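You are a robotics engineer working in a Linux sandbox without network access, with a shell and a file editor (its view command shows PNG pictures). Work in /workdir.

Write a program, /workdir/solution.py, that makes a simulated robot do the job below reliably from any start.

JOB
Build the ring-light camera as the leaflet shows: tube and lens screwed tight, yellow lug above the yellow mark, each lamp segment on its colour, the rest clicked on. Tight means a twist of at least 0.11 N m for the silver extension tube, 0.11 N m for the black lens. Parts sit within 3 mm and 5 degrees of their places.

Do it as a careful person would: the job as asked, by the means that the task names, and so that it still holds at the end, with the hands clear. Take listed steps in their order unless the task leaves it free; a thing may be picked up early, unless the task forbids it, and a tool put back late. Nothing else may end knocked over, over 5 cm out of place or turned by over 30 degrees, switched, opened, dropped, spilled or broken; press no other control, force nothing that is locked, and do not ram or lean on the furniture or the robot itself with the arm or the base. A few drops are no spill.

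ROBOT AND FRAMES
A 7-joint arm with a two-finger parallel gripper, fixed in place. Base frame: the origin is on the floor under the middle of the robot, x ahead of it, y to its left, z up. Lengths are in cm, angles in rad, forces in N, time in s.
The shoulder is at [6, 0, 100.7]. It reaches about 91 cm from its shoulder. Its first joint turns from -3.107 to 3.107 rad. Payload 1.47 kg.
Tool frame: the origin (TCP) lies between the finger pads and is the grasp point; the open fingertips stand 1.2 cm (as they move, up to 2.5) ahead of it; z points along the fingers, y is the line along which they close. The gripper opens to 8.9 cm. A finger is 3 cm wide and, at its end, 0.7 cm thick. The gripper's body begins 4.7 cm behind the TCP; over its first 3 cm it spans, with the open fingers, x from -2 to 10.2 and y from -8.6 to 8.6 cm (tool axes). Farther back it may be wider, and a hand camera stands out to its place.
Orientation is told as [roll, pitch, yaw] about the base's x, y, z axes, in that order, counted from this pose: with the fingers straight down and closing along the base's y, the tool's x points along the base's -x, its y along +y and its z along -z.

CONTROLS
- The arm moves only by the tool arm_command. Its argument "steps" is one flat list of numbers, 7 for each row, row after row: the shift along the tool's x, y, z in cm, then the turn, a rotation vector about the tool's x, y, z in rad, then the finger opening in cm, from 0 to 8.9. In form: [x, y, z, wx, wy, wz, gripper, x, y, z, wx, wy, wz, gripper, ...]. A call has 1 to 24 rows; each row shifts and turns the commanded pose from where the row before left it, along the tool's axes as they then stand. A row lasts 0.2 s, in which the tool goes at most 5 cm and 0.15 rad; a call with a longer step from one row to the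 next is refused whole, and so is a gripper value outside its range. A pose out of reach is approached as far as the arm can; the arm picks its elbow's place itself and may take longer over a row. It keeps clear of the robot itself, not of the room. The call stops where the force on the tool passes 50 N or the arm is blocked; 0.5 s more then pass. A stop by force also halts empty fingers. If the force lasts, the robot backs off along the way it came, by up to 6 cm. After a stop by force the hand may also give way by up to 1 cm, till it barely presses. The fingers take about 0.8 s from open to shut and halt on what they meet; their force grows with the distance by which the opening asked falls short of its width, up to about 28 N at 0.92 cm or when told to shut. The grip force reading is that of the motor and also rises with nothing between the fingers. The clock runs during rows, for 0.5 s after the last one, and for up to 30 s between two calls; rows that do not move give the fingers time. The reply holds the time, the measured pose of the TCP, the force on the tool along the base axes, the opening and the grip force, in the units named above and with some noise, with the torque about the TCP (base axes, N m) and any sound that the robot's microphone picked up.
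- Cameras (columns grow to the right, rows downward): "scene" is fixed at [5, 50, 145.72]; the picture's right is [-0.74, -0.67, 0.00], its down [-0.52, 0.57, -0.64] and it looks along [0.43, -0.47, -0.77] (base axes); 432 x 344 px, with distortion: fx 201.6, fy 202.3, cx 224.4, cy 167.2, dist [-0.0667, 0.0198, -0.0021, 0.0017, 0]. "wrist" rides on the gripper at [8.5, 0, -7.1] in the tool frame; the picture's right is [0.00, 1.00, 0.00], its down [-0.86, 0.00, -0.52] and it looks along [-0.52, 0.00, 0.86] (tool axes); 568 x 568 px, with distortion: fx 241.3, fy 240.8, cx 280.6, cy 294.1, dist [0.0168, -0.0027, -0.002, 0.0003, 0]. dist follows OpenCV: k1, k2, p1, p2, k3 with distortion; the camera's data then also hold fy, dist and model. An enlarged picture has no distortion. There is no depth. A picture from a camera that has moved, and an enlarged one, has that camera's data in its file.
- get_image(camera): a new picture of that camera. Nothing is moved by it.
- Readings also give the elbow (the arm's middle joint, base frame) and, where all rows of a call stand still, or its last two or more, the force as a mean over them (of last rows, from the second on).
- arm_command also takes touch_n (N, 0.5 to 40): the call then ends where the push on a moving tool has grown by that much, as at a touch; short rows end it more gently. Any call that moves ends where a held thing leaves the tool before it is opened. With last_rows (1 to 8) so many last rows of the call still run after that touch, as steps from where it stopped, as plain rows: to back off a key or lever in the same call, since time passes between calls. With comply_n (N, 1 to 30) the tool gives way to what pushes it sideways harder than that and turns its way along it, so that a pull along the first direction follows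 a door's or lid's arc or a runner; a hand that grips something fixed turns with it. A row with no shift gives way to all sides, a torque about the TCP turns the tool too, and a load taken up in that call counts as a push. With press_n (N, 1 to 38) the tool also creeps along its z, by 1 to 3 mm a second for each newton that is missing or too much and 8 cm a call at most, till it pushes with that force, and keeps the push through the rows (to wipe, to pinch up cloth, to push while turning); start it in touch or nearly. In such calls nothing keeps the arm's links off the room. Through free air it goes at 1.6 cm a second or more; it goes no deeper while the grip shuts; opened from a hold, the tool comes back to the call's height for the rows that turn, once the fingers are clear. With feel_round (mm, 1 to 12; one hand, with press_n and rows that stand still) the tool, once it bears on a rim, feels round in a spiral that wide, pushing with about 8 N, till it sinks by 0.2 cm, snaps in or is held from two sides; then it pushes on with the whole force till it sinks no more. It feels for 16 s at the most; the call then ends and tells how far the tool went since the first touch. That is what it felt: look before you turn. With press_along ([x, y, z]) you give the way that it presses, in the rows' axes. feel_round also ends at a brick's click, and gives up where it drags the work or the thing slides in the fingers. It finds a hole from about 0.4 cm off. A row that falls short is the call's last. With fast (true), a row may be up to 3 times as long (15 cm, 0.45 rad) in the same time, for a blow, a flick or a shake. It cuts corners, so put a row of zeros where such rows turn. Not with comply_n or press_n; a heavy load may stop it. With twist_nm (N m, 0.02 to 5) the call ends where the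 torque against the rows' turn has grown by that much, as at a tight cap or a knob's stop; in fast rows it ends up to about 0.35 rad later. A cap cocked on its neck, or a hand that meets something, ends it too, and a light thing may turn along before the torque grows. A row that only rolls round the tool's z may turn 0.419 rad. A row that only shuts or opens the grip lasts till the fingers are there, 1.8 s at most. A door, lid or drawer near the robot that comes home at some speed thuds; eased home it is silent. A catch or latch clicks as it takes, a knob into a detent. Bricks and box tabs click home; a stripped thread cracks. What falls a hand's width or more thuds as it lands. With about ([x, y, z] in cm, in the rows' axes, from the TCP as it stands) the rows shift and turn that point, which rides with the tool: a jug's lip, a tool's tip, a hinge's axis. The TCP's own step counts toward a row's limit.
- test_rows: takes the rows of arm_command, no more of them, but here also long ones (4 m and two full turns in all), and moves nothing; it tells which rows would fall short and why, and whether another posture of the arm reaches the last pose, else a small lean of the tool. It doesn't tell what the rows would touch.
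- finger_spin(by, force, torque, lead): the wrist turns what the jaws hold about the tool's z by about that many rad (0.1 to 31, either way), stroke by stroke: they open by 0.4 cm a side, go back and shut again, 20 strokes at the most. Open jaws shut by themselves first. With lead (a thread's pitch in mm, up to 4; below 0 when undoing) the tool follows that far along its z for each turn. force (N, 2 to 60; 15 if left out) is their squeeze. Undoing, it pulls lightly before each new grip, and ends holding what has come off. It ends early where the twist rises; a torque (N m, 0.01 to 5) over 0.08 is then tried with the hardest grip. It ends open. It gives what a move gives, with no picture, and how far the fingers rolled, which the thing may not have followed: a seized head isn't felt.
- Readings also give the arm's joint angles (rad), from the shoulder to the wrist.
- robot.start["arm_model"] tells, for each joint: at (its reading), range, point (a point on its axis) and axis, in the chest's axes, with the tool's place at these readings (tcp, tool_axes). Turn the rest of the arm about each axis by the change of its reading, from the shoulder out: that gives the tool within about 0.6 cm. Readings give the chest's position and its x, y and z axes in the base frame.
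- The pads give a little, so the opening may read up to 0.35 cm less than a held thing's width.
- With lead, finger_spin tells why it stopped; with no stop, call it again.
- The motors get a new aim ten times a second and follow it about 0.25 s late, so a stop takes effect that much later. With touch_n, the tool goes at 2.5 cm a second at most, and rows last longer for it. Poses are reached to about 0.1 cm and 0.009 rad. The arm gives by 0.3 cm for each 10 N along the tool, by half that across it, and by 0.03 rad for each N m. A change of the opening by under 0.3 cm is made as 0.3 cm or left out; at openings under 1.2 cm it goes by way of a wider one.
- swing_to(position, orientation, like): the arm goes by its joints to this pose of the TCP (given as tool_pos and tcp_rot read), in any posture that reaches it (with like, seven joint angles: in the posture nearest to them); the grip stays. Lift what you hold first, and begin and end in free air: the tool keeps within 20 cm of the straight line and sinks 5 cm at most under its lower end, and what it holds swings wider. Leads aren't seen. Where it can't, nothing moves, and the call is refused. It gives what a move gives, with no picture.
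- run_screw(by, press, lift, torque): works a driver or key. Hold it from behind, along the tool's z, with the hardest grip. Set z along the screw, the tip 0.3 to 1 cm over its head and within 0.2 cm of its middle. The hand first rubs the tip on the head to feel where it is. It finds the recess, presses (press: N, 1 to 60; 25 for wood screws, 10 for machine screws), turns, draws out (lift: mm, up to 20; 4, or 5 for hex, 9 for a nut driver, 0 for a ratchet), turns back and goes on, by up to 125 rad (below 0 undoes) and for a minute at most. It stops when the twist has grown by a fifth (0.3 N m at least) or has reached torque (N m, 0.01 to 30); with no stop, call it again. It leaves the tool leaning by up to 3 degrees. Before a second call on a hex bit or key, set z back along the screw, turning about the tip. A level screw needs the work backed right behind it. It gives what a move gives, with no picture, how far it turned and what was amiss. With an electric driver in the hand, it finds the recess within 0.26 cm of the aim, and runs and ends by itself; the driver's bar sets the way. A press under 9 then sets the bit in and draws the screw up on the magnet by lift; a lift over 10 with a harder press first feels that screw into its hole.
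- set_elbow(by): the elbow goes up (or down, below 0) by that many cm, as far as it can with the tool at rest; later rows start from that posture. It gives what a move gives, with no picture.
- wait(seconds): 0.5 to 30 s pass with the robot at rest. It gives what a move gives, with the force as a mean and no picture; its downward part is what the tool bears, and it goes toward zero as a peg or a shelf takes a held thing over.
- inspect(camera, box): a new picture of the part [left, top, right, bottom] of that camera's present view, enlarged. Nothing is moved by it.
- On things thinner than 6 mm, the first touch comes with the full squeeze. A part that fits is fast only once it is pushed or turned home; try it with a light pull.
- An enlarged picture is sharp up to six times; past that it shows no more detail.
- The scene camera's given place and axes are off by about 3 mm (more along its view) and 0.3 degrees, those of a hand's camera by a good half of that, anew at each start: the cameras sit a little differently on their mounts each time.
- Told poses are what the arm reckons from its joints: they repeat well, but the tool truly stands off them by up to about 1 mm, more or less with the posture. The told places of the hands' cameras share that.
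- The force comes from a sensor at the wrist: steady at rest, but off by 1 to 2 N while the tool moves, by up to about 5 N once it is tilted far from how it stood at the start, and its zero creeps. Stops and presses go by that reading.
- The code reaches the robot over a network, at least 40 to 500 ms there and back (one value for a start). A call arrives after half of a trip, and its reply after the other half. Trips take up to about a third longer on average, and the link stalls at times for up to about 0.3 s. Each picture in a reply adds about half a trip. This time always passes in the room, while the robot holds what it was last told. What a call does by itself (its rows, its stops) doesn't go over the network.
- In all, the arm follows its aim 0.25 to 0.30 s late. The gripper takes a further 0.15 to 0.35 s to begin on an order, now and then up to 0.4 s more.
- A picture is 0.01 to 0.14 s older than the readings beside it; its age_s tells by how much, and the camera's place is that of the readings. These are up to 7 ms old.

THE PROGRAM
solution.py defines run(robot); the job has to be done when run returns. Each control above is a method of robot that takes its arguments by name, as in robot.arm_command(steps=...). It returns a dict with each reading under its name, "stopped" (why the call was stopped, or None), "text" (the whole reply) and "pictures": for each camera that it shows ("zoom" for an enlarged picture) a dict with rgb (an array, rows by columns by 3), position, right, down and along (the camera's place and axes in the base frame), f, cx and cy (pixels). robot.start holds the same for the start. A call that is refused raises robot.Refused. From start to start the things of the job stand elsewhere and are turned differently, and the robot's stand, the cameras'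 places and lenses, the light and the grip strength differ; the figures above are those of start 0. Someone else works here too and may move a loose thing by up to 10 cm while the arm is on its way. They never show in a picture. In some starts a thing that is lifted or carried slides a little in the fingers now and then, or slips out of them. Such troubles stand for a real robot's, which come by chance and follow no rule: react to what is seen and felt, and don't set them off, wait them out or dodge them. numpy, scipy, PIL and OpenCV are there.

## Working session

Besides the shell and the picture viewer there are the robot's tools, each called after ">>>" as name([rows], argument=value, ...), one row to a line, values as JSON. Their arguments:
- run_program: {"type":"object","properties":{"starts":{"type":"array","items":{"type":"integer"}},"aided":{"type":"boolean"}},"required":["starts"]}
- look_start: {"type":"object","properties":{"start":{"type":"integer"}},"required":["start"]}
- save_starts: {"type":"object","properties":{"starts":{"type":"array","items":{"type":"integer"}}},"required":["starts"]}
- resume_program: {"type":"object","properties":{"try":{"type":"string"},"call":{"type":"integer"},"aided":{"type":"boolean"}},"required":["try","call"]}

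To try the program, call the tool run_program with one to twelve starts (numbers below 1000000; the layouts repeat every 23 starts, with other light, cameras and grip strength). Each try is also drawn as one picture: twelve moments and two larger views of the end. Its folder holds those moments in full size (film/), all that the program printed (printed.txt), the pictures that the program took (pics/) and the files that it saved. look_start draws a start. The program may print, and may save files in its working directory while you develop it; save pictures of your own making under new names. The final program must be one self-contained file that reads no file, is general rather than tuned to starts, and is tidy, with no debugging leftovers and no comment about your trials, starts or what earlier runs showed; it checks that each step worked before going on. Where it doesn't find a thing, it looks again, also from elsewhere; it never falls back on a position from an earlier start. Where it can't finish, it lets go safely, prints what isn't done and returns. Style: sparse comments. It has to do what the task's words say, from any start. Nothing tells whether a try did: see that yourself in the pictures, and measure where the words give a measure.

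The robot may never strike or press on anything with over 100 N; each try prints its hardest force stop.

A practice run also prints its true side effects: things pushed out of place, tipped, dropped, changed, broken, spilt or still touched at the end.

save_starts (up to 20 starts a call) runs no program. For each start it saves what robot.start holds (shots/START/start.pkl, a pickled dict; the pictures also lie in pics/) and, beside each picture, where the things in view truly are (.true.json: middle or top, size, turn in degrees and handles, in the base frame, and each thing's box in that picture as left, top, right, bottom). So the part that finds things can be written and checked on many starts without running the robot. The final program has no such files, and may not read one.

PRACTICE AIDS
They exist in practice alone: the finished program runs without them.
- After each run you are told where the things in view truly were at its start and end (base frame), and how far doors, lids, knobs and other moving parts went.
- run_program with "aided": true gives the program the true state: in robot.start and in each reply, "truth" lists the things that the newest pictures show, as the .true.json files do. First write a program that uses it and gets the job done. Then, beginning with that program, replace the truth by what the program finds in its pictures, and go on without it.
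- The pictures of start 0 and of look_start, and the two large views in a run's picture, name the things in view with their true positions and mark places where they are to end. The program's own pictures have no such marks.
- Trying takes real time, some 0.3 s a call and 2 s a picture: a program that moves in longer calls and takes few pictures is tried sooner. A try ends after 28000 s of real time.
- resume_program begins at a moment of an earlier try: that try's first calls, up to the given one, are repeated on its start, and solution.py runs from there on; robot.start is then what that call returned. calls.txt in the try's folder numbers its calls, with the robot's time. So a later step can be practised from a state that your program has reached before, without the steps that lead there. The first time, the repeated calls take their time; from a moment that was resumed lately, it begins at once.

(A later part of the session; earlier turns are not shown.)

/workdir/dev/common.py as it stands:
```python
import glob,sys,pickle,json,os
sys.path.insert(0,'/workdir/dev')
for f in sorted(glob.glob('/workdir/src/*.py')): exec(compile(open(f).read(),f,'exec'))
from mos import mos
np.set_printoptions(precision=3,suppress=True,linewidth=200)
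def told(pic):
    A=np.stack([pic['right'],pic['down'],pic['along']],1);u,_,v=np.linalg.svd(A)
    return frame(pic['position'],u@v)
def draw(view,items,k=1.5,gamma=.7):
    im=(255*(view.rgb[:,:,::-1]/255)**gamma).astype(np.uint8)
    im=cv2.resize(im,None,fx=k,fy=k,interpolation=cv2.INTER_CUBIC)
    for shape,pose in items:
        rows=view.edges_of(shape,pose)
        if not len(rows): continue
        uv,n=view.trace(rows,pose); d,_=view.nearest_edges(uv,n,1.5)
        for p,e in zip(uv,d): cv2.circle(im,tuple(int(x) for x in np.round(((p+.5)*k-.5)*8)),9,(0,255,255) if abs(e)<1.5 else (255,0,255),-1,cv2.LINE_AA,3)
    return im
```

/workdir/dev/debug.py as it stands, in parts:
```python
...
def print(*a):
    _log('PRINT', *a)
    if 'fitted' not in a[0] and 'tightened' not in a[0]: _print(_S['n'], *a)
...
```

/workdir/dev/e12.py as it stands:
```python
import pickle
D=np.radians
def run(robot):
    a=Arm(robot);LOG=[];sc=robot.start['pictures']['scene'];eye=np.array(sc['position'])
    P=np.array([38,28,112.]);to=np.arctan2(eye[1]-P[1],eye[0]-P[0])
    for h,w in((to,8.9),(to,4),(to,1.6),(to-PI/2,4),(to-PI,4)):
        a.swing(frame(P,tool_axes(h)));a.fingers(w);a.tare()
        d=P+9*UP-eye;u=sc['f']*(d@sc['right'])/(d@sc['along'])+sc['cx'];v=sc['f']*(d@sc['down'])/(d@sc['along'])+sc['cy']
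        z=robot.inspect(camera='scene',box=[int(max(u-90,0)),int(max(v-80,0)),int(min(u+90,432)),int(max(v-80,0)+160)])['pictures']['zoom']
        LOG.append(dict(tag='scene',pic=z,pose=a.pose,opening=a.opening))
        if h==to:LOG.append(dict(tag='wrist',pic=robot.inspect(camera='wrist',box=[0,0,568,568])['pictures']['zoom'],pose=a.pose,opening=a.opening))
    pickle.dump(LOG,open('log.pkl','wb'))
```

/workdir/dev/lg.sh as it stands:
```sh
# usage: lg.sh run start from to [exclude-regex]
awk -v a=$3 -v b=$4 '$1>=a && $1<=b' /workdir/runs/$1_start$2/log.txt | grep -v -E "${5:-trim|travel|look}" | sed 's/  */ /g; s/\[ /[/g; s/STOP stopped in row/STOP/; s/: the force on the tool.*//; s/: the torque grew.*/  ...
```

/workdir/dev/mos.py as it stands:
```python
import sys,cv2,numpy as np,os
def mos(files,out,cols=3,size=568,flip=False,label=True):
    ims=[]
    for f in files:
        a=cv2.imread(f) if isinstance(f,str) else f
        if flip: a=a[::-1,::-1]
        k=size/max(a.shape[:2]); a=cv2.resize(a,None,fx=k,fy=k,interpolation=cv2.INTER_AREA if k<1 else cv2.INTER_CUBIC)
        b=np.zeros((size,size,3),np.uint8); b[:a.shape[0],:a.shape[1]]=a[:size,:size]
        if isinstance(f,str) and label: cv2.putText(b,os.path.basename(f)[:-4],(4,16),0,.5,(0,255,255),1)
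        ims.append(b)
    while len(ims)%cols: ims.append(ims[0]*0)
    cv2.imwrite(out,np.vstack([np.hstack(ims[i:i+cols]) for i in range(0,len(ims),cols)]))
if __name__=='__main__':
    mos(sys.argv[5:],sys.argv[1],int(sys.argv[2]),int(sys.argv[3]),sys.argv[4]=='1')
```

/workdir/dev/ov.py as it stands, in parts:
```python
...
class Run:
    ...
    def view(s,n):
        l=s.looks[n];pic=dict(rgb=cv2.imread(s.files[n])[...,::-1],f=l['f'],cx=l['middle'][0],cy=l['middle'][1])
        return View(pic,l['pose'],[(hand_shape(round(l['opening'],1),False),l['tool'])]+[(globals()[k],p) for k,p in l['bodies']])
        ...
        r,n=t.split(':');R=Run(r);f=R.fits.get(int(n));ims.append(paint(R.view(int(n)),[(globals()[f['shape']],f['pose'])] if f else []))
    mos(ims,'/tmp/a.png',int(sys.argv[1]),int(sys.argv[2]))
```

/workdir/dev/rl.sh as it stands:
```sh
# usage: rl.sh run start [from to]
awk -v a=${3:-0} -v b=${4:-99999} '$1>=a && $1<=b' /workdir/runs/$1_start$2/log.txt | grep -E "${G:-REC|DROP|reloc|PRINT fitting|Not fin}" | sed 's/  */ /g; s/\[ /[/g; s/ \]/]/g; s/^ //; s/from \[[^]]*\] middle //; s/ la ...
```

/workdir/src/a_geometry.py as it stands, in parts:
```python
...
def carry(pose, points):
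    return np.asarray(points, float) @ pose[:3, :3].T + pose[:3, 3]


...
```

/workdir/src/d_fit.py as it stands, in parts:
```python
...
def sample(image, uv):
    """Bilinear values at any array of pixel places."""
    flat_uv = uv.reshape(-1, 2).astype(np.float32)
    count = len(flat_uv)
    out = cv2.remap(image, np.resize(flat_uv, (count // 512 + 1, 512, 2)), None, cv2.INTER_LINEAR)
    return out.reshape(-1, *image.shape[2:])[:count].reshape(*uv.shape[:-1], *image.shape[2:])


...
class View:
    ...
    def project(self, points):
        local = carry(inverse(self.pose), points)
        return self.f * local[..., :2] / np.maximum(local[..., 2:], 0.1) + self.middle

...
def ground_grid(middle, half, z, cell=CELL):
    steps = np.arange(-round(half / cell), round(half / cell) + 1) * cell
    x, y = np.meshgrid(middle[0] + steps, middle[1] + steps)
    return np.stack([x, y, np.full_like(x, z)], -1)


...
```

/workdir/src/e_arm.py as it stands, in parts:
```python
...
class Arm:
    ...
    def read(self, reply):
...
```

>>> run_program(starts=[72,73,74,75,76,77,78,79,80,81,82,83])

```text
start 72: the program ran to its end; ended at 1024 s after 587 calls; force stops 0; side effects: none; picture: runs/045_start72/film.png
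truly, at the start (base frame, cm): camera base middle [52.3, 4.2, 75.4], turned -83.0 degrees; ring housing middle [50.7, -15.4, 74.6], turned 174.0 degrees; white lamp segment middle [43.9, -28.2, 74.5], turned -93.0 degrees; blue lamp segment middle [52.3, -36.7, 74.5], turned 59.0 degrees; red lamp segment middle [65.1, 5.6, 74.5], turned 160.0 degrees; green lamp segment middle [37.6, 5.2, 74.5], turned 127.0 degrees; blue camera middle [47.7, 26.7, 76.2], turned -109.0 degrees; silver extension tube middle [37.1, 15.5, 75.2], turned -114.0 degrees; black lens middle [41.2, 24.3, 76.3], turned 170.0 degrees; brass-rimmed filter middle [46.2, 45.4, 74.6], turned -59.0 degrees; pillar middle [57.6, 25.5, 80.9], turned -90.0 degrees; pillar middle [57.6, 20.5, 80.9], turned -90.0 degrees; white diffuser ring middle [59.6, 45.2, 74.8], turned 124.0 degrees
truly, at the end (base frame, cm): camera base middle [52.3, 4.2, 75.4], turned -83.0 degrees; ring housing middle [52.4, 4.2, 87.2], turned -83.0 degrees; blue camera middle [52.3, 4.2, 78.0], turned 97.0 degrees; brass-rimmed filter middle [52.3, 4.2, 86.4], turned -111.0 degrees; pillar middle [51.3, 12.0, 81.9], turned -53.0 degrees; pillar middle [53.3, -3.5, 81.9], turned 158.0 degrees; white diffuser ring middle [52.4, 4.2, 87.8], turned 70.0 degrees; leaflet middle [82.0, 1.3, 87.3], turned -98.0 degrees
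587 The ring-light camera is built.
calls 587 t 1024.2

start 73: the program ran to its end; ended at 951 s after 665 calls; force stops 0; side effects: none; picture: runs/045_start73/film.png
truly, at the start (base frame, cm): camera base middle [56.3, 30.0, 75.4], turned 128.0 degrees; ring housing middle [79.6, 12.0, 74.6], turned 76.0 degrees; white lamp segment middle [71.2, -4.1, 74.5], turned -7.0 degrees; blue lamp segment middle [46.0, 23.1, 74.5], turned 67.0 degrees; red lamp segment middle [60.9, 3.6, 74.5], turned -113.0 degrees; green lamp segment middle [48.1, 11.6, 74.5], turned 112.0 degrees; blue camera middle [37.3, 32.4, 76.2], turned 24.0 degrees; silver extension tube middle [26.2, 32.2, 75.2], turned 9.0 degrees; black lens middle [39.2, 20.2, 76.3], turned 141.0 degrees; brass-rimmed filter middle [19.0, 67.3, 74.6], turned 157.0 degrees; pillar middle [40.4, 48.2, 80.9], turned -45.0 degrees; pillar middle [43.9, 44.6, 80.9], turned -45.0 degrees; white diffuser ring middle [9.5, 57.5, 74.8], turned -42.0 degrees
truly, at the end (base frame, cm): camera base middle [56.3, 30.0, 75.4], turned 128.0 degrees; ring housing middle [56.3, 30.0, 87.2], turned 128.0 degrees; blue camera middle [56.3, 30.0, 78.0], turned 38.0 degrees; brass-rimmed filter middle [56.3, 30.0, 86.4], turned 104.0 degrees; pillar middle [51.5, 36.1, 81.9], turned -3.0 degrees; pillar middle [61.1, 23.8, 81.9], turned -172.0 degrees; white diffuser ring middle [56.3, 30.0, 87.8], turned -154.0 degrees
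614 fitting the diffuser: it slipped out of the fingers
665 The ring-light camera is built.
calls 665 t 950.7

start 74: the program ran to its end; ended at 864 s after 615 calls; force stops 0; side effects: none; picture: runs/045_start74/film.png
truly, at the start (base frame, cm): camera base middle [56.5, 19.5, 75.4], turned -54.0 degrees; ring housing middle [78.9, 8.9, 74.6], turned -53.0 degrees; white lamp segment middle [62.1, -8.3, 74.5], turned 43.0 degrees; blue lamp segment middle [66.9, 2.1, 74.5], turned 166.0 degrees; red lamp segment middle [53.9, 1.5, 74.5], turned -88.0 degrees; green lamp segment middle [74.1, -5.2, 74.5], turned 15.0 degrees; blue camera middle [45.9, 13.2, 76.2], turned 42.0 degrees; silver extension tube middle [38.7, 28.1, 75.2], turned -115.0 degrees; black lens middle [37.4, 20.9, 76.3], turned -35.0 degrees; brass-rimmed filter middle [56.7, 37.6, 74.6], turned -10.0 degrees; pillar middle [43.9, 37.6, 80.9], turned -45.0 degrees; pillar middle [47.4, 34.0, 80.9], turned -45.0 degrees; white diffuser ring middle [35.9, 47.8, 74.8], turned -36.0 degrees
truly, at the end (base frame, cm): camera base middle [56.5, 19.5, 75.4], turned -54.0 degrees; ring housing middle [56.5, 19.5, 87.2], turned -53.0 degrees; blue camera middle [56.5, 19.5, 78.0], turned 36.0 degrees; silver extension tube middle [56.5, 19.5, 81.0], turned 165.0 degrees; black lens middle [56.5, 19.5, 84.1], turned -58.0 degrees; brass-rimmed filter middle [56.5, 19.5, 86.4], turned 144.0 degrees; pillar middle [51.9, 25.7, 81.9], turned -114.0 degrees; pillar middle [61.1, 13.2, 81.9], turned -54.0 degrees; white diffuser ring middle [56.5, 19.5, 87.8], turned -119.0 degrees
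615 The ring-light camera is built.
calls 615 t 864.5

start 75: the program ran to its end; ended at 1038 s after 697 calls; force stops 0; side effects: none; picture: runs/045_start75/film.png
truly, at the start (base frame, cm): camera base middle [59.6, 27.7, 75.4], turned -97.0 degrees; ring housing middle [88.3, 14.5, 74.6], turned -158.0 degrees; white lamp segment middle [65.6, -3.8, 74.5], turned -53.0 degrees; blue lamp segment middle [48.6, 14.3, 74.5], turned -20.0 degrees; red lamp segment middle [82.5, -6.2, 74.5], turned -93.0 degrees; green lamp segment middle [66.4, 10.1, 74.5], turned -123.0 degrees; blue camera middle [33.2, 44.6, 76.2], turned 122.0 degrees; silver extension tube middle [33.7, 71.4, 75.2], turned 5.0 degrees; black lens middle [30.1, 30.2, 76.3], turned -70.0 degrees; brass-rimmed filter middle [24.2, 53.2, 74.6], turned -141.0 degrees; pillar middle [43.9, 44.6, 80.9], turned -45.0 degrees; pillar middle [47.4, 41.1, 80.9], turned -45.0 degrees; white diffuser ring middle [36.9, 57.3, 74.8], turned 134.0 degrees
truly, at the end (base frame, cm): camera base middle [59.5, 27.7, 75.4], turned -97.0 degrees; ring housing middle [59.5, 27.8, 87.2], turned -97.0 degrees; blue camera middle [59.5, 27.7, 78.0], turned 83.0 degrees; brass-rimmed filter middle [59.5, 27.7, 86.4], turned -177.0 degrees; pillar middle [58.6, 20.0, 81.9], turned -37.0 degrees; pillar middle [60.4, 35.5, 81.9], turned 23.0 degrees; white diffuser ring middle [59.5, 27.8, 87.8], turned 130.0 degrees
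38 fitting the camera: the fingers met something
697 The ring-light camera is built.
calls 697 t 1038.0

start 76: the program ran to its end; ended at 1075 s after 716 calls; force stops 0; side effects: none; picture: runs/045_start76/film.png
truly, at the start (base frame, cm): camera base middle [70.5, 33.4, 75.4], turned -46.0 degrees; ring housing middle [85.5, 14.9, 74.6], turned -47.0 degrees; white lamp segment middle [53.2, 26.7, 74.5], turned 84.0 degrees; blue lamp segment middle [71.9, 12.1, 74.5], turned 73.0 degrees; red lamp segment middle [76.7, -2.0, 74.5], turned -57.0 degrees; green lamp segment middle [63.3, 8.5, 74.5], turned 93.0 degrees; blue camera middle [58.7, 19.6, 76.2], turned -177.0 degrees; silver extension tube middle [37.3, 31.6, 75.2], turned -93.0 degrees; black lens middle [29.6, 43.2, 76.3], turned 149.0 degrees; brass-rimmed filter middle [28.5, 62.3, 74.6], turned -35.0 degrees; pillar middle [54.5, 48.2, 80.9], turned -45.0 degrees; pillar middle [58.0, 44.6, 80.9], turned -45.0 degrees; white diffuser ring middle [47.1, 39.0, 74.8], turned -42.0 degrees
truly, at the end (base frame, cm): camera base middle [63.8, 28.4, 75.4], turned -46.0 degrees; ring housing middle [63.8, 28.5, 87.2], turned -46.0 degrees; blue camera middle [63.8, 28.4, 78.0], turned -137.0 degrees; brass-rimmed filter middle [63.8, 28.4, 86.4], turned -82.0 degrees; pillar middle [58.4, 34.1, 81.9], turned -106.0 degrees; pillar middle [69.2, 22.8, 81.9], turned -47.0 degrees; white diffuser ring middle [63.8, 28.5, 87.8], turned -59.0 degrees
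716 The ring-light camera is built.
calls 716 t 1075.3

start 77: the program ran to its end; ended at 1202 s after 738 calls; force stops 0; side effects: none; picture: runs/045_start77/film.png
truly, at the start (base frame, cm): camera base middle [59.0, 21.1, 75.4], turned -42.0 degrees; ring housing middle [87.9, 4.4, 74.6], turned 113.0 degrees; white lamp segment middle [85.0, -12.4, 74.5], turned -156.0 degrees; blue lamp segment middle [55.4, 3.8, 74.5], turned 46.0 degrees; red lamp segment middle [63.9, -4.9, 74.5], turned 137.0 degrees; green lamp segment middle [71.2, -8.9, 74.5], turned -77.0 degrees; blue camera middle [49.2, 14.3, 76.2], turned -108.0 degrees; silver extension tube middle [41.7, 31.9, 75.2], turned -2.0 degrees; black lens middle [26.0, 38.0, 76.3], turned 128.0 degrees; brass-rimmed filter middle [37.6, 23.7, 74.6], turned 22.0 degrees; pillar middle [43.9, 37.6, 80.9], turned -45.0 degrees; pillar middle [47.4, 34.0, 80.9], turned -45.0 degrees; white diffuser ring middle [35.0, 47.2, 74.8], turned 5.0 degrees
truly, at the end (base frame, cm): camera base middle [59.0, 21.1, 75.4], turned -42.0 degrees; ring housing middle [59.1, 21.1, 87.2], turned -42.0 degrees; blue camera middle [59.0, 21.1, 78.0], turned -132.0 degrees; brass-rimmed filter middle [59.0, 21.1, 86.4], turned 10.0 degrees; pillar middle [53.2, 26.3, 81.9], turned -102.0 degrees; pillar middle [64.8, 15.9, 81.9], turned -128.0 degrees; white diffuser ring middle [59.1, 21.1, 87.8], turned -68.0 degrees
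340 fitting the first pillar: it slipped out of the fingers
559 fitting the white lamp segment: the fingers missed it
738 The ring-light camera is built.
calls 738 t 1202.0

start 78: the program ran to its end; ended at 944 s after 612 calls; force stops 0; side effects: none; picture: runs/045_start78/film.png
truly, at the start (base frame, cm): camera base middle [56.2, 19.9, 75.4], turned 140.0 degrees; ring housing middle [77.9, 10.1, 74.6], turned -55.0 degrees; white lamp segment middle [40.4, 30.5, 74.5], turned 145.0 degrees; blue lamp segment middle [65.5, -0.1, 74.5], turned 15.0 degrees; red lamp segment middle [59.3, 36.8, 74.5], turned 178.0 degrees; green lamp segment middle [47.6, 9.0, 74.5], turned -126.0 degrees; blue camera middle [21.7, 45.4, 76.2], turned 113.0 degrees; silver extension tube middle [31.2, 35.8, 75.2], turned -108.0 degrees; black lens middle [31.0, 26.6, 76.3], turned 133.0 degrees; brass-rimmed filter middle [34.9, 41.2, 74.6], turned 56.0 degrees; pillar middle [43.9, 44.6, 80.9], turned -45.0 degrees; pillar middle [47.4, 41.1, 80.9], turned -45.0 degrees; white diffuser ring middle [57.8, 62.2, 74.8], turned 172.0 degrees
truly, at the end (base frame, cm): camera base middle [56.2, 19.9, 75.4], turned 140.0 degrees; ring housing middle [56.2, 20.0, 87.2], turned 140.0 degrees; brass-rimmed filter middle [56.2, 19.9, 86.4], turned 15.0 degrees; pillar middle [50.2, 24.9, 81.9], turned -100.0 degrees; pillar middle [62.1, 14.9, 81.9], turned -44.0 degrees; white diffuser ring middle [56.2, 20.0, 87.8], turned -77.0 degrees
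612 The ring-light camera is built.
calls 612 t 944.4

start 79: the program ran to its end; ended at 1184 s after 684 calls; force stops 0; side effects: none; picture: runs/045_start79/film.png
truly, at the start (base frame, cm): camera base middle [60.8, 20.4, 75.4], turned -45.0 degrees; ring housing middle [82.3, 3.2, 74.6], turned -38.0 degrees; white lamp segment middle [56.4, 4.7, 74.5], turned 49.0 degrees; blue lamp segment middle [69.3, -5.2, 74.5], turned 95.0 degrees; red lamp segment middle [83.9, -14.5, 74.5], turned -148.0 degrees; green lamp segment middle [71.7, -19.9, 74.5], turned 21.0 degrees; blue camera middle [49.2, 8.0, 76.2], turned 42.0 degrees; silver extension tube middle [41.4, 41.3, 75.2], turned 110.0 degrees; black lens middle [52.2, 38.9, 76.3], turned 176.0 degrees; brass-rimmed filter middle [43.8, 14.8, 74.6], turned -119.0 degrees; pillar middle [47.4, 34.0, 80.9], turned -45.0 degrees; pillar middle [51.0, 30.5, 80.9], turned -45.0 degrees; white diffuser ring middle [29.5, 51.4, 74.8], turned -106.0 degrees
truly, at the end (base frame, cm): camera base middle [60.8, 20.4, 75.4], turned -45.0 degrees; ring housing middle [60.8, 20.4, 87.2], turned -45.0 degrees; brass-rimmed filter middle [60.8, 20.4, 86.4], turned -135.0 degrees; pillar middle [55.3, 26.0, 81.9], turned -105.0 degrees; pillar middle [66.3, 14.9, 81.9], turned -46.0 degrees; white diffuser ring middle [60.8, 20.4, 87.8], turned 148.0 degrees
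85 fitting the extension tube: the fingers missed it
96 fitting the extension tube: the fingers met something
684 The ring-light camera is built.
calls 684 t 1184.2

start 80: the program ran to its end; ended at 1384 s after 754 calls; force stops 0; side effects: none; picture: runs/045_start80/film.png
truly, at the start (base frame, cm): camera base middle [71.3, 26.1, 75.4], turned 72.0 degrees; ring housing middle [88.5, 13.5, 74.6], turned -44.0 degrees; white lamp segment middle [62.6, 9.2, 74.5], turned 33.0 degrees; blue lamp segment middle [68.7, -0.5, 74.5], turned 76.0 degrees; red lamp segment middle [85.6, -2.4, 74.5], turned 171.0 degrees; green lamp segment middle [75.7, 6.1, 74.5], turned 106.0 degrees; blue camera middle [64.9, 42.0, 76.2], turned -162.0 degrees; silver extension tube middle [45.6, 43.9, 75.2], turned 133.0 degrees; black lens middle [56.0, 18.9, 76.3], turned -61.0 degrees; brass-rimmed filter middle [22.1, 44.5, 74.6], turned -93.0 degrees; pillar middle [54.5, 41.1, 80.9], turned -45.0 degrees; pillar middle [58.0, 37.6, 80.9], turned -45.0 degrees; white diffuser ring middle [37.7, 53.8, 74.8], turned 147.0 degrees
truly, at the end (base frame, cm): camera base middle [67.2, 19.9, 75.4], turned 73.0 degrees; ring housing middle [67.2, 19.9, 87.2], turned 73.0 degrees; blue camera middle [67.2, 19.9, 78.0], turned 72.0 degrees; silver extension tube middle [67.2, 19.9, 81.0], turned 118.0 degrees; black lens middle [67.2, 19.9, 84.1], turned -43.0 degrees; brass-rimmed filter middle [67.2, 19.9, 86.4], turned -140.0 degrees; pillar middle [64.9, 12.4, 81.9], turned -47.0 degrees; pillar middle [69.5, 27.3, 81.9], turned 12.0 degrees; white diffuser ring middle [67.2, 19.9, 87.8], turned 131.0 degrees
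602 fitting the red lamp segment: the fingers missed it
754 The ring-light camera is built.
calls 754 t 1383.5

start 81: the program ran to its end; ended at 1052 s after 670 calls; force stops 0; side effects: none; picture: runs/045_start81/film.png
truly, at the start (base frame, cm): camera base middle [67.2, 30.1, 75.4], turned 131.0 degrees; ring housing middle [81.5, 7.5, 74.6], turned -51.0 degrees; white lamp segment middle [66.4, 16.5, 74.5], turned 44.0 degrees; blue lamp segment middle [49.5, 24.6, 74.5], turned 51.0 degrees; red lamp segment middle [77.1, -7.1, 74.5], turned -160.0 degrees; green lamp segment middle [66.8, -3.9, 74.5], turned -79.0 degrees; blue camera middle [43.5, 14.8, 76.2], turned -67.0 degrees; silver extension tube middle [43.0, 48.7, 75.2], turned 137.0 degrees; black lens middle [61.3, 10.9, 76.3], turned -80.0 degrees; brass-rimmed filter middle [25.1, 49.8, 74.6], turned -84.0 degrees; pillar middle [47.4, 41.1, 80.9], turned -45.0 degrees; pillar middle [51.0, 37.6, 80.9], turned -45.0 degrees; white diffuser ring middle [28.8, 32.9, 74.8], turned 137.0 degrees
truly, at the end (base frame, cm): camera base middle [64.3, 28.3, 75.4], turned 132.0 degrees; ring housing middle [64.2, 28.3, 87.2], turned 132.0 degrees; blue camera middle [64.3, 28.2, 78.0], turned -49.0 degrees; silver extension tube middle [64.3, 28.2, 81.0], turned 58.0 degrees; black lens middle [64.3, 28.2, 84.1], turned -34.0 degrees; brass-rimmed filter middle [64.3, 28.2, 86.4], turned -105.0 degrees; pillar middle [59.1, 34.1, 81.9], turned -109.0 degrees; pillar middle [69.5, 22.4, 81.9], turned -48.0 degrees; white diffuser ring middle [64.2, 28.3, 87.8], turned 28.0 degrees
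37 drawing the base near: the white lamp segment is not where it was
670 The ring-light camera is built.
calls 670 t 1051.4

start 82: the program ran to its end; ended at 1135 s after 675 calls; force stops 0; side effects: none; picture: runs/045_start82/film.png
truly, at the start (base frame, cm): camera base middle [63.6, 34.4, 75.4], turned -138.0 degrees; ring housing middle [85.3, 17.3, 74.6], turned -42.0 degrees; white lamp segment middle [42.6, 22.9, 74.5], turned 47.0 degrees; blue lamp segment middle [53.5, 43.1, 74.5], turned -107.0 degrees; red lamp segment middle [76.5, -0.5, 74.5], turned -85.0 degrees; green lamp segment middle [43.8, 37.2, 74.5], turned 87.0 degrees; blue camera middle [57.3, 15.4, 76.2], turned 37.0 degrees; silver extension tube middle [33.2, 49.1, 75.2], turned -159.0 degrees; black lens middle [33.1, 33.2, 76.3], turned -143.0 degrees; brass-rimmed filter middle [36.6, 43.4, 74.6], turned 123.0 degrees; pillar middle [43.9, 51.7, 80.9], turned -45.0 degrees; pillar middle [47.4, 48.2, 80.9], turned -45.0 degrees; white diffuser ring middle [29.6, 63.8, 74.8], turned -12.0 degrees
truly, at the end (base frame, cm): camera base middle [61.5, 33.3, 75.4], turned -138.0 degrees; ring housing middle [61.5, 33.3, 87.2], turned -138.0 degrees; blue camera middle [61.5, 33.3, 78.0], turned 42.0 degrees; silver extension tube middle [61.5, 33.3, 81.0], turned 153.0 degrees; black lens middle [61.5, 33.3, 84.1], turned -160.0 degrees; brass-rimmed filter middle [61.5, 33.3, 86.4], turned 74.0 degrees; pillar middle [55.7, 28.1, 81.9], turned -49.0 degrees; pillar middle [67.4, 38.5, 81.9], turned -109.0 degrees; white diffuser ring middle [61.5, 33.3, 87.8], turned -90.0 degrees
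675 The ring-light camera is built.
calls 675 t 1134.7

start 83: the program ran to its end; ended at 1300 s after 719 calls; force stops 0; side effects: none; picture: runs/045_start83/film.png
truly, at the start (base frame, cm): camera base middle [51.3, 31.9, 75.4], turned 134.0 degrees; ring housing middle [71.1, 17.4, 74.6], turned -72.0 degrees; white lamp segment middle [36.8, 16.7, 74.5], turned 63.0 degrees; blue lamp segment middle [54.4, -2.4, 74.5], turned -78.0 degrees; red lamp segment middle [44.5, 5.3, 74.5], turned 57.0 degrees; green lamp segment middle [67.4, -10.6, 74.5], turned -48.0 degrees; blue camera middle [41.8, 56.8, 76.2], turned 32.0 degrees; silver extension tube middle [43.9, 23.2, 75.2], turned -10.0 degrees; black lens middle [13.2, 46.5, 76.3], turned 27.0 degrees; brass-rimmed filter middle [23.8, 34.6, 74.6], turned 105.0 degrees; pillar middle [36.8, 44.6, 80.9], turned -45.0 degrees; pillar middle [40.4, 41.1, 80.9], turned -45.0 degrees; white diffuser ring middle [23.8, 52.4, 74.8], turned 142.0 degrees
truly, at the end (base frame, cm): camera base middle [51.3, 31.9, 75.4], turned 134.0 degrees; ring housing middle [51.3, 31.9, 87.2], turned 134.0 degrees; blue camera middle [51.3, 31.9, 78.0], turned -136.0 degrees; silver extension tube middle [51.3, 31.9, 81.0], turned 7.0 degrees; black lens middle [51.3, 31.9, 84.1], turned -16.0 degrees; brass-rimmed filter middle [51.3, 31.9, 86.4], turned 89.0 degrees; pillar middle [45.9, 37.4, 81.9], turned -106.0 degrees; pillar middle [56.8, 26.3, 81.9], turned -165.0 degrees; white diffuser ring middle [51.3, 31.9, 87.8], turned 36.0 degrees
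42 fitting the camera: it slipped out of the fingers
453 fitting the ring housing: it slipped out of the fingers
719 The ring-light camera is built.
calls 719 t 1299.9
```

```bash
cd /workdir/dev; cat > sm.py <<'E'
import sys,glob,re,collections
from ov import *
ims=[]
for d in sorted(glob.glob(f'/workdir/runs/{sys.argv[1]}_start*')):
    L=open(d+'/log.txt').read();W=np.array([[int(x) for x in m.split()] for m in re.findall(r'W \[([^\]]*)\]',L)])
    heard=collections.Counter(re.findall(r'HEARD (.*?) (?:STOP|$)',L,re.M))
    q=sorted((float(c),a[:12],b[:4]) for a,b,c in re.findall(r'FIT (\w+) (\w+) .* q ([\d.]+)',L))
    print(d.split('start')[1],re.findall(r'tightened to ([\d.]+)',L),dict(heard),'F',np.abs(W[:,:2]).max(),W[:,2].max(),W[:,2].min(),'Tz',np.abs(W[:,5]).max(),'miss',[m[:7] for m in re.findall(r'sink (.*) False',L)],*q[0])
    R=Run(d.split('/')[-1].replace('start',''));hs=[f for f in R.S['fits'] if f['shape']=='HOUSING' and f['who']=='check'];ss=[f for f in R.S['fits'] if f['shape']=='SEGMENT' and f['who']=='check']
    if hs and ss:
        g=ground_grid((0,0),9.5,.8,.095)
        for n in (min(i for i in R.looks if i>hs[-1]['n']),ss[-1]['n']):
            v=R.view(n);ims.append(sample(v.rgb,v.project(carry(hs[-1]['pose'],g)))[25:-25,:,::-1].astype(np.uint8))
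ims+=[ims[0]*0]*(-len(ims)%6);cv2.imwrite('/tmp/a.png',np.vstack([np.hstack(ims[i:i+6]) for i in range(0,len(ims),6)]))
E
python sm.py 045; cd ..; for s in 73 75 77 79 83; do echo == $s; sh dev/rl.sh 045 $s | grep -v "tilt 0 -> 0" | cut -c1-80; done
```

```text
72 ['0.40', '0.19'] {'snap': 7, 'pop': 2} F 3 22 -1 Tz 40 miss [] 0.74 measure LENS
73 ['0.18', '0.17'] {'snap': 6, 'pop': 1} F 2 23 -1 Tz 19 miss ['second '] 0.61 measure_hold PILL
74 ['0.18', '0.20'] {'snap': 8, 'pop': 3} F 3 23 -1 Tz 19 miss [] 0.36 check TUBE
75 ['0.19', '0.18'] {'snap': 7, 'pop': 2} F 3 24 -2 Tz 20 miss [] 0.35 check TUBE
76 ['0.18', '0.19'] {'snap': 6, 'pop': 1} F 13 33 -2 Tz 26 miss [] 0.41 check TUBE
77 ['0.20', '0.18'] {'snap': 5, 'thud': 1} F 3 23 -1 Tz 18 miss [] 0.69 measure LENS
78 ['0.20', '0.20'] {'snap': 5} F 3 24 -1 Tz 19 miss [] 0.71 measure HOUS
79 ['0.19', '0.18'] {'snap': 6, 'pop': 1} F 3 23 -2 Tz 20 miss [] 0.68 check LENS
80 ['0.19', '0.19'] {'snap': 6, 'pop': 1} F 18 32 -2 Tz 30 miss [] 0.71 measure HOUS
81 ['0.20', '0.19'] {'snap': 7, 'pop': 2} F 14 24 -2 Tz 20 miss [] 0.06 measure SEGM
82 ['0.19', '0.20'] {'snap': 6, 'pop': 1} F 14 33 -2 Tz 37 miss [] 0.63 measure_hold PILL
83 ['0.20', '0.19'] {'snap': 7, 'pop': 2} F 3 23 -2 Tz 20 miss [] 0.67 measure LENS
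== 73
614 diffuser: it slipped out of the fingers
625 REC diffuser [11.37 56.25 74.96] tilt 1 q 0.95 13.7s
== 75
38 camera: the fingers met something
49 REC camera [30.26 44.8 77.55] tilt 145 q 0.10 9.6s
68 REC camera [28.34 46.82 76.24] tilt 0 q 0.96 8.1s
== 77
340 first pillar: it slipped out of the fingers
351 REC first pillar [45.74 35.68 80.52] tilt 36 q 0.22 7.8s
370 REC first pillar [54.9 28.49 76.41] tilt 90 q 0.72 7.0s
380 REC first pillar [54.9 28.5 76.41] tilt 90 q 0.68 7.1s
380 RELOC lean -10 -> -10, tilt 90 -> 90 at [39. 22.] cost 3.3
408 REC first pillar [35.92 27.2 74.83] tilt 90 q 0.72 7.1s
417 REC first pillar [35.9 27.24 74.81] tilt 90 q 0.75 6.0s
559 white: the fingers missed it
== 79
85 tube: the fingers missed it
96 tube: the fingers met something
107 REC tube [42.94 50. 75.29] tilt 0 q 0.80 6.4s
== 83
42 camera: it slipped out of the fingers
53 REC camera [42.3 56.98 76.21] tilt 0 q 0.94 9.9s
453 ring housing: it slipped out of the fingers
464 REC ring housing [57.39 23.33 86.52] tilt 146 q 0.13 26.3s
483 REC ring housing [52.9 20.17 76.36] tilt 163 q 0.41 24.5s
492 REC ring housing [52.86 20.27 76.05] tilt 13 q 0.88 21.2s
492 RELOC lean 0 -> 4, tilt 13 -> 0 at [66. 11.5] cost 0.9
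```

View /tmp/a.png

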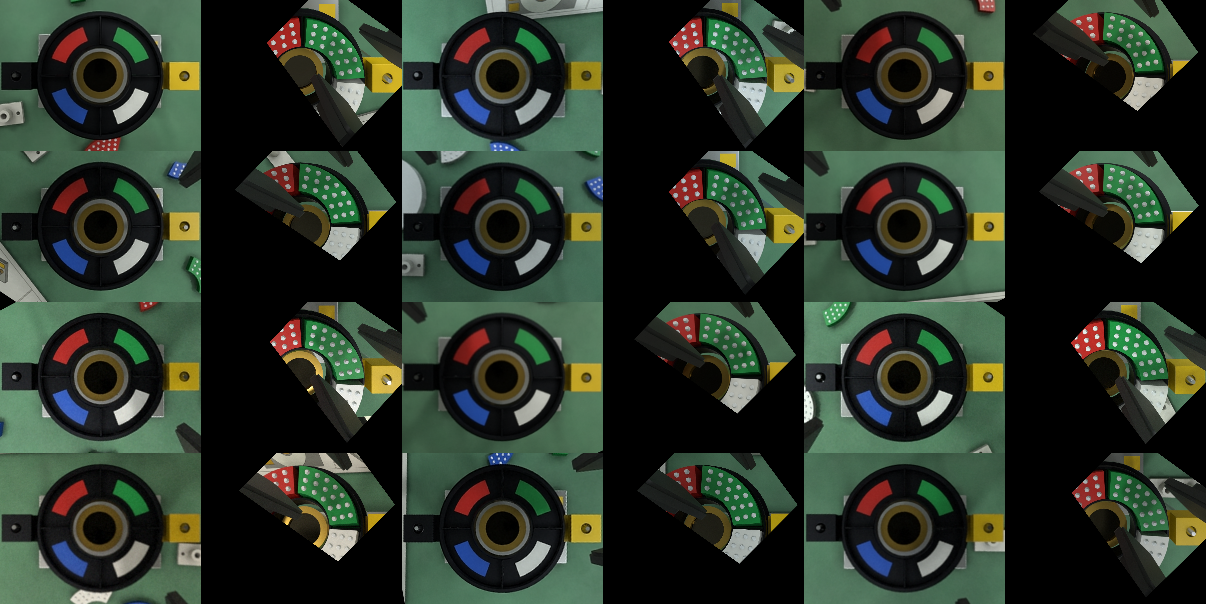

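```bash
cd /workdir; for d in runs/045_*; do awk '/STATE/{s=$4" "$5} /HEARD.*pop/{print FILENAME, $1, s, $3}' $d/log.txt; done | sed 's/runs.045_start//; s/.log.txt//'; echo; n=$(grep -m1 "HEARD.*pop" runs/045_start72/log.txt | awk '{print $1}'); sh dev/lg.sh 045 72 $((n-8)) $((n+1)); echo;  n=$(grep -m1 "tightened" runs/045_start72/log.txt | awk '{print $1}'); sh dev/lg.sh 045 72 $((n-8)) $((n+1))
```

```text
72 200 lens  fit.screw.fingers
72 245 lens  screw.roll.swing
73 213 lens  screw.roll.swing
74 227 lens  screw.roll.swing
74 244 lens  screw.roll.swing
74 247 lens  screw.roll.swing
75 255 lens  offer.sink.rise
75 325 lens  screw.tighten.bear
76 254 extension tube fit.screw.tighten
79 231 lens  offer.sink.rise
80 177 extension tube screw.roll.swing
81 258 lens  screw.roll.swing
81 262 lens  screw.roll.swing
82 257 lens  screw.roll.swing
83 234 lens  screw.roll.swing
83 242 lens  screw.roll.swing

192 FIT measure_hold LENS [52.43 4.31 84.84] -22.8 d [0.02 -0.03 -0.02] [0.1 0.1 -0. ] q 0.77 2.0s
193 place.offer.glide [52.44 4.27 86.82] W [0 0 -1 0 -5 0] op 3.88 q7 -0.05 
194 place.offer.tare [52.45 4.27 86.82] W [0 0 -1 -1 -2 0] op 3.88 q7 -0.05 
195 offer.sink.rise [52.43 4.18 86.41] W [-1 0 0 3 1 0] op 3.88 q7 -0.03 STOP 5
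195 ## sink lens True over rest -0.05
196 place.release.fingers [52.43 4.18 86.41] W [0 0 1 4 -1 0] op 5.07 q7 -0.03 
197 screw.roll.swing [52.44 4.34 86.22] W [0 0 1 0 0 1] op 5.07 q7 -2.59 
198 screw.tare [52.44 4.34 86.22] W [0 0 1 -2 -2 0] op 5.07 q7 -2.59 
199 screw.fingers [52.41 4.27 86.22] W [-1 -1 0 -1 0 1] op 4.05 q7 -2.59 
200 screw.fingers [52.4 4.24 86.23] W [-1 -2 0 -10 0 -2] op 3.88 q7 -2.58 HEARD pop 
201 screw.roll.swing [52.38 4.21 86.23] W [-1 -2 0 6 3 1] op 3.88 q7 -2.19 HEARD snap 

159 screw.roll.swing [52.38 4.15 83. ] W [0 0 0 2 -1 -1] op 3.26 q7 0.59 
160 screw.roll.swing [52.37 4.14 82.99] W [0 0 0 2 -1 1] op 3.26 q7 0.97 
161 screw.roll.swing [52.36 4.13 82.99] W [-1 0 3 -5 1 1] op 3.26 q7 1.36 
162 screw.roll.swing [52.35 4.18 82.98] W [0 1 0 1 1 2] op 3.2 q7 1.77 
163 screw.roll.swing [52.38 4.2 82.98] W [0 0 0 3 -3 15] op 3.26 q7 2.18 
164 screw.tighten.fingers [52.38 4.2 82.98] W [2 0 0 4 -2 5] op 3.26 q7 2.18 
165 screw.tighten [52.38 4.2 82.98] W [2 0 0 -1 -3 40] op 3.26 q7 2.20 
166 screw.tighten.bear [52.38 4.19 82.98] W [0 0 0 1 2 6] op 3.26 q7 2.20 
167 screw.fingers [52.38 4.2 82.98] W [0 0 0 1 0 0] op 4.28 q7 2.20 
167 PRINT extension tube: tightened to 0.40 N m
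168 screw.withdraw.rise [52.39 4.17 85. ] W [-1 0 0 3 -4 0] op 4.28 q7 2.24 
```

```bash
cd /workdir; for d in runs/0[234]*; do [ -f $d/log.txt ] && echo -n "$(basename $d | sed 's/start//'):$(grep -o 'HEARD.*' $d/log.txt | grep -o pop | wc -l)/$(grep -o 'HEARD.*' $d/log.txt | grep -o snap | wc -l) "; done; echo; for s in 72 74 75 76 80 81 82; do echo == $s; grep -E "HEARD" runs/045_start$s/log.txt | sed 's/  */ /g; s/\[ /[/g; s/STOP.*//' | awk '$1<400' | cut -d' ' -f1,3,7- | cut -c1-100 | grep -v -E "op (3.[34]|1.5)"; done
```

```text
025_46:3/3 025_47:0/5 025_48:1/1 025_49:1/1 025_52:1/1 025_53:1/1 025_55:1/1 025_57:1/1 026_48:1/2 027_48:1/1 028_46:2/1 029_48:0/0 030_48:0/0 031_48:0/0 032_46:0/2 032_48:3/3 032_49:0/0 032_55:1/3 033_46:0/0 034_60:0/5 034_61:0/1 034_62:3/4 034_63:0/5 034_64:0/5 034_65:0/5 034_66:0/4 034_67:0/5 034_68:3/3 034_69:1/6 034_70:0/1 034_71:0/5 035_68:0/0 036_68:0/0 037_68:0/1 038_46:0/0 039_46:0/0 040_46:1/3 040_48:1/2 041_46:0/4 041_47:2/7 041_48:0/4 041_49:0/5 041_52:0/5 041_53:1/4 041_55:0/5 041_57:2/7 041_60:0/4 041_61:0/5 041_63:1/5 041_65:0/2 042_53:0/0 043_63:0/0 044_65:0/1 045_72:2/7 045_73:1/6 045_74:3/8 045_75:2/7 045_76:1/6 045_77:0/5 045_78:0/5 045_79:1/6 045_80:1/6 045_81:2/7 045_82:1/6 045_83:2/7 
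== 72
 142.1 82.75] W [1 0 18 3 7 -2] op 2.31 q7 -0.04 HEARD snap 
 372.2 86.23] W [-1 -2 0 -10 0 -2] op 3.88 q7 -2.58 HEARD pop 
 373.8 86.23] W [-1 -2 0 6 3 1] op 3.88 q7 -2.19 HEARD snap 
 453.8 85.96] W [1 0 0 -1 -2 -2] op 3.88 q7 1.77 HEARD pop 
 455.4 85.95] W [1 0 0 -4 1 -1] op 3.88 q7 2.17 HEARD snap 
 621.3 85.25] W [-1 -1 19 0 -1 0] op 1.6 q7 0.81 HEARD snap 
 679.2 85.41] W [-1 -1 19 2 -15 2] op 1.6 q7 -0.91 HEARD snap 
== 74
 123.0 82.71] W [2 0 17 -2 -1 0] op 2.35 q7 -0.28 HEARD snap 
 326.0 86.24] W [1 0 1 1 1 3] op 3.89 q7 -0.63 HEARD pop 
 327.2 86.24] W [1 0 0 -3 3 1] op 3.89 q7 -0.22 HEARD snap 
 352.1 86.21] W [-1 -1 0 -3 7 2] op 3.89 q7 -0.60 HEARD pop 
 353.3 86.2 ] W [-3 0 3 -1 3 2] op 3.89 q7 -0.20 HEARD snap 
 355.8 86.2 ] W [1 1 0 6 -7 2] op 3.89 q7 0.59 HEARD pop 
 445.5 81.76] W [1 0 18 -8 7 -2] op 4.37 q7 0.53 HEARD snap 
 549.3 85.32] W [2 -1 12 6 2 1] op 1.6 q7 0.65 HEARD snap 
== 75
 169.6 82.55] W [0 -1 19 -10 8 2] op 2.64 q7 0.60 HEARD snap 
 402.8 86.28] W [0 -1 1 -3 -1 1] op 3.87 q7 0.07 HEARD pop 
 404.2 86.27] W [0 0 1 -1 -1 0] op 5.09 q7 0.07 HEARD snap 
 512.1 86.14] W [0 0 0 -4 -2 1] op 3.84 q7 1.82 HEARD pop 
 539.8 81.75] W [1 0 18 10 10 3] op 4.35 q7 -0.18 HEARD snap 
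== 76
 241.6 82.73] W [-1 0 19 2 1 0] op 2.37 q7 -0.29 HEARD snap 
 392.4 82.97] W [0 0 0 8 -6 13] op 3.21 q7 1.92 HEARD pop 
 396.6 82.92] W [0 0 0 3 3 0] op 4.33 q7 1.94 HEARD snap 
== 80
 274.5 82.65] W [0 0 19 -7 3 1] op 2.34 q7 0.61 HEARD snap 
 345.5 83.3 ] W [1 0 0 -5 -4 1] op 3.25 q7 -0.58 HEARD pop 
 358.8 83.16] W [0 0 1 -3 0 0] op 4.23 q7 2.19 HEARD snap 
== 81
 150.4 82.73] W [1 1 18 -10 -9 0] op 2.52 q7 -0.26 HEARD snap 
 417.2 86.18] W [0 2 1 13 4 0] op 3.89 q7 0.61 HEARD pop 
 418.5 86.17] W [0 1 0 6 4 1] op 3.89 q7 1.00 HEARD snap 
 422.6 86.17] W [1 0 0 3 2 0] op 3.89 q7 2.17 HEARD pop 
 424.3 86.15] W [1 0 0 2 3 -1] op 4.87 q7 2.17 HEARD snap 
 570.4 85.42] W [0 -1 18 4 -2 3] op 1.61 q7 0.67 HEARD snap 
 627.5 85.48] W [1 0 18 7 -9 3] op 1.61 q7 0.89 HEARD snap 
== 82
 155.9 82.66] W [2 1 17 1 -6 -2] op 2.36 q7 -0.17 HEARD snap 
 438.4 86.03] W [1 1 0 7 -9 2] op 3.88 q7 1.05 HEARD pop 
 540.7 81.75] W [1 0 18 3 -2 0] op 4.36 q7 0.61 HEARD snap 
 655.7 85.65] W [2 1 18 0 3 0] op 1.6 q7 -0.19 HEARD snap 
```

```bash
cd /workdir; sh dev/lg.sh 045 72 40 72; diff <(sed -n '/def press/,/def tighten/p' old/src3/h_job.py) <(sed -n '/def press/,/def tighten/p' src/h_job.py) | grep '^<' | head -70
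```

```text
40 place.fetch.rise [47.81 26.81 80.38] W [0 0 -1 1 2 0] op 4.01 q7 -2.22 
46 FIT measure BASE [52.44 4.23 73.98] -82.7 d [0. -0.02 -0.02] [0. 0. 0.1] q 0.91 0.2s
48 FIT measure_hold CAMERA [52.6 4.27 79.12] -83.1 d [0.1 0. 0.02] [0.1 -0.3 0.2] q 0.90 0.2s
49 place.offer.glide [52.3 4.22 80.83] W [0 0 -1 4 -2 2] op 4.01 q7 -0.05 
56 place.offer.tare [52.3 4.17 80.77] W [0 0 -1 0 -2 1] op 4.01 q7 -0.05 
57 offer.sink.rise [52.31 4.17 79.87] W [0 0 1 -3 1 -1] op 4.01 q7 -0.05 STOP 10
57 ## sink camera True over rest 0.07
58 place.release.fingers [52.31 4.17 79.87] W [0 0 1 1 1 0] op 5.24 q7 -0.05 
59 place.withdraw.rise [52.33 4.19 81.94] W [0 0 1 -3 -5 -1] op 5.24 q7 -0.05 
60 place.withdraw.glide [52.32 4.19 84.66] W [0 0 1 -1 -4 -1] op 5.24 q7 -0.05 
62 FIT check CAMERA [52.46 4.26 76. ] -82.5 d [-0.02 0.02 0.07] [0. 0.1 0.2] q 0.96 0.1s
63 secure.push_top.fingers [52.33 4.19 84.66] W [0 0 1 -2 0 -1] op 2.31 q7 -0.05 
64 secure.push_top.glide [52.43 4.2 83.65] W [0 0 1 -3 0 0] op 2.31 q7 -0.04 
65 secure.push_top.tare [52.42 4.2 83.67] W [0 0 1 -2 -4 0] op 2.31 q7 -0.04 
66 secure.push_top.rise [52.49 4.23 82.91] W [0 0 0 5 6 0] op 2.31 q7 -0.04 STOP 8
67 push_top.press.bear [52.48 4.24 82.89] W [1 0 6 3 4 -1] op 2.31 q7 -0.04 
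68 push_top.press.bear [52.47 4.22 82.88] W [0 0 14 2 -3 1] op 2.35 q7 -0.03 
69 push_top.press.bear [52.41 4.24 82.75] W [1 0 18 3 7 -2] op 2.31 q7 -0.04 HEARD snap 
70 push_top.press.bear [52.43 4.27 82.78] W [0 0 3 6 0 0] op 2.21 q7 -0.04 
71 secure.push_top.rise [52.27 4.28 84.77] W [0 0 0 6 7 0] op 2.24 q7 -0.04 
<             if self.lacks_click(step):
<         axes = [tool_axes(yaw_of(arm.pose) + yaw, lean) for yaw in np.arange(12) * PI / 6 for lean in LEANS[:3]]
<     def push_sides(self, step, part):
<         """Press a part down by its sides, from a slant if need be, past what is screwed on it."""
<         plan = self.space.plan(part, part.pose, part.rest.grips, np.radians([0, 44, 50, 56]))
<         if plan.grip is None:
<             raise Lost(f"the {part.name} has come loose and the hand can't get at it")
<         tool = part.pose @ inverse(plan.hold)
<         self.travel(shifted(tool, 11 * UP))
<         self.arm.fingers(wide_open(plan.grip))
<         self.arm.tare()
<         self.close_on(tool, plan.grip.width)
<         self.arm.rise(0.3, pace=0.1, touch_n=6)
<         self.arm.rise(-0.6, pace=0.1, touch_n=3)
<         self.press(step, part.pose[:3, 3], (8, 15, 21, 25, 25))
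<         self.arm.fingers(wide_open(plan.grip))
<         self.arm.rise(11, pace=1)
<                     elif earlier.part is self.kit.camera and len(self.fitted) < 4:
<                         self.push_sides(step, earlier.part)
<             raise (Setback if self.arm.pops > self.pops_mended else Misfit)("no click was heard")
```

```bash
cd /workdir; for x in "74 225 228" "74 242 250" "80 175 178" "81 256 263" "82 255 258" "75 253 256" "79 229 232" "76 252 256"; do set -- $x; echo "== $1"; sh dev/lg.sh 045 $1 $2 $3 | sed 's/screw.//; s/roll.swing//'; done; sed -n '227,228p' runs/045_start74/calls.txt | cut -c1-300; head -3 dev/e9.py dev/e10.py dev/e11.py dev/e12.py | cut -c1-160
```

```text
== 74
225  [56.47 19.51 86.25] W [0 0 0 0 -2 3] op 3.89 q7 -1.42 
226  [56.5 19.51 86.25] W [-1 0 3 0 1 3] op 3.89 q7 -1.03 
227  [56.46 19.51 86.24] W [1 0 1 1 1 3] op 3.89 q7 -0.63 HEARD pop 
228  [56.5 19.5 86.24] W [1 0 0 -3 3 1] op 3.89 q7 -0.22 HEARD snap 
== 74
242  [56.49 19.37 86.22] W [0 0 0 -4 -2 1] op 3.89 q7 -1.41 
243  [56.43 19.39 86.21] W [0 0 0 2 0 0] op 3.89 q7 -1.00 
244  [56.48 19.43 86.21] W [-1 -1 0 -3 7 2] op 3.89 q7 -0.60 HEARD pop 
245  [56.43 19.42 86.2 ] W [-3 0 3 -1 3 2] op 3.89 q7 -0.20 HEARD snap 
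246  [56.45 19.43 86.2 ] W [0 0 0 3 -5 1] op 3.89 q7 0.20 
247  [56.38 19.44 86.2 ] W [1 1 0 6 -7 2] op 3.89 q7 0.59 HEARD pop 
248  [56.44 19.48 86.21] W [-1 1 1 6 5 2] op 3.89 q7 0.99 
249  [56.44 19.52 86.2 ] W [0 1 0 -3 2 0] op 3.89 q7 1.40 
250  [56.43 19.53 86.2 ] W [1 1 2 2 -6 3] op 3.89 q7 1.80 
== 80
175  [67.08 20.1 83.34] W [0 0 0 -2 -3 0] op 3.25 q7 -1.37 
176  [67.12 20.09 83.33] W [2 0 1 -2 -14 0] op 3.25 q7 -0.97 
177  [67.1 20.05 83.3 ] W [1 0 0 -5 -4 1] op 3.25 q7 -0.58 HEARD pop 
178  [67.14 20.03 83.31] W [0 0 0 -6 -1 0] op 3.25 q7 -0.18 
== 81
256  [64.3 28.28 86.2 ] W [-1 0 0 4 1 -1] op 3.89 q7 -0.19 
257  [64.28 28.31 86.19] W [-1 0 2 2 10 0] op 3.89 q7 0.21 
258  [64.28 28.28 86.18] W [0 2 1 13 4 0] op 3.89 q7 0.61 HEARD pop 
259  [64.28 28.32 86.17] W [0 1 0 6 4 1] op 3.89 q7 1.00 HEARD snap 
260  [64.31 28.36 86.19] W [0 1 2 -2 8 0] op 3.89 q7 1.40 
261  [64.33 28.38 86.18] W [1 0 0 7 5 0] op 3.89 q7 1.78 
262  [64.33 28.37 86.17] W [1 0 0 3 2 0] op 3.89 q7 2.17 HEARD pop 
263 fingers [64.31 28.33 86.15] W [1 0 0 2 3 -1] op 4.87 q7 2.17 HEARD snap 
== 82
255  [61.52 33.27 86.04] W [0 0 0 1 -7 0] op 3.88 q7 0.25 
256  [61.52 33.28 86.03] W [-1 -1 3 1 0 1] op 3.88 q7 0.65 
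257  [61.47 33.22 86.03] W [1 1 0 7 -9 2] op 3.88 q7 1.05 HEARD pop 
258  [61.5 33.23 86.02] W [0 0 0 2 -2 -1] op 3.88 q7 1.45 
== 75
254 place.offer.tare [59.69 27.79 86.79] W [0 0 -1 -3 6 0] op 3.87 q7 0.07 
255 offer.sink.rise [59.69 27.79 86.28] W [0 -1 1 -3 -1 1] op 3.87 q7 0.07 HEARD pop STOP 6
255 ## sink lens True over rest -0.08
256 place.release.fingers [59.7 27.77 86.27] W [0 0 1 -1 -1 0] op 5.09 q7 0.07 HEARD snap 
== 79
230 place.offer.tare [60.88 20.39 86.67] W [0 0 0 -7 3 0] op 3.84 q7 0.09 
231 offer.sink.rise [60.85 20.38 86.22] W [0 0 -1 3 -6 -1] op 3.84 q7 0.09 HEARD pop STOP 6
231 ## sink lens True over rest -0.11
232 place.release.fingers [60.84 20.37 86.22] W [-1 0 0 0 1 0] op 5.08 q7 0.09 HEARD snap 
== 76
252 tighten [63.84 28.43 82.99] W [2 2 0 5 -2 12] op 3.21 q7 1.86 
253 tighten [63.85 28.42 82.99] W [2 2 0 9 3 14] op 3.21 q7 1.89 
254 tighten [63.84 28.43 82.97] W [0 0 0 8 -6 13] op 3.21 q7 1.92 HEARD pop 
255 tighten [63.84 28.43 82.97] W [0 0 0 5 3 18] op 3.21 q7 1.94 
256 tighten.bear [63.84 28.43 82.97] W [0 0 0 4 4 18] op 3.21 q7 1.94 
227 326.0 s swing_to
228 327.2 s swing_to
==> dev/e9.py <==
B=flat(52.55,.68,74,np.radians(-89.4));H=flat(52.62,.70,86.6,np.radians(-89.35))
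def pull(a,P,w,heading,depth,forces=(-2,-4)):
    T=at(np.array(P)+(fingertip(w)-depth)*UP,heading);a.grip=w+1.2

==> dev/e10.py <==
def run(robot):
    a=Arm(robot)
    T=at([70.5,33.4,74+1.75+2.3+.3],D(44),D(15))

==> dev/e11.py <==
import pickle,time
MOUNT=frame((8.5,0,-7.07),np.array([[0,1,0],[-0.856,0,-0.517],[-0.517,0,0.856]]).T)
LOG=[];D=np.radians

==> dev/e12.py <==
import pickle
D=np.radians
def run(robot):
```

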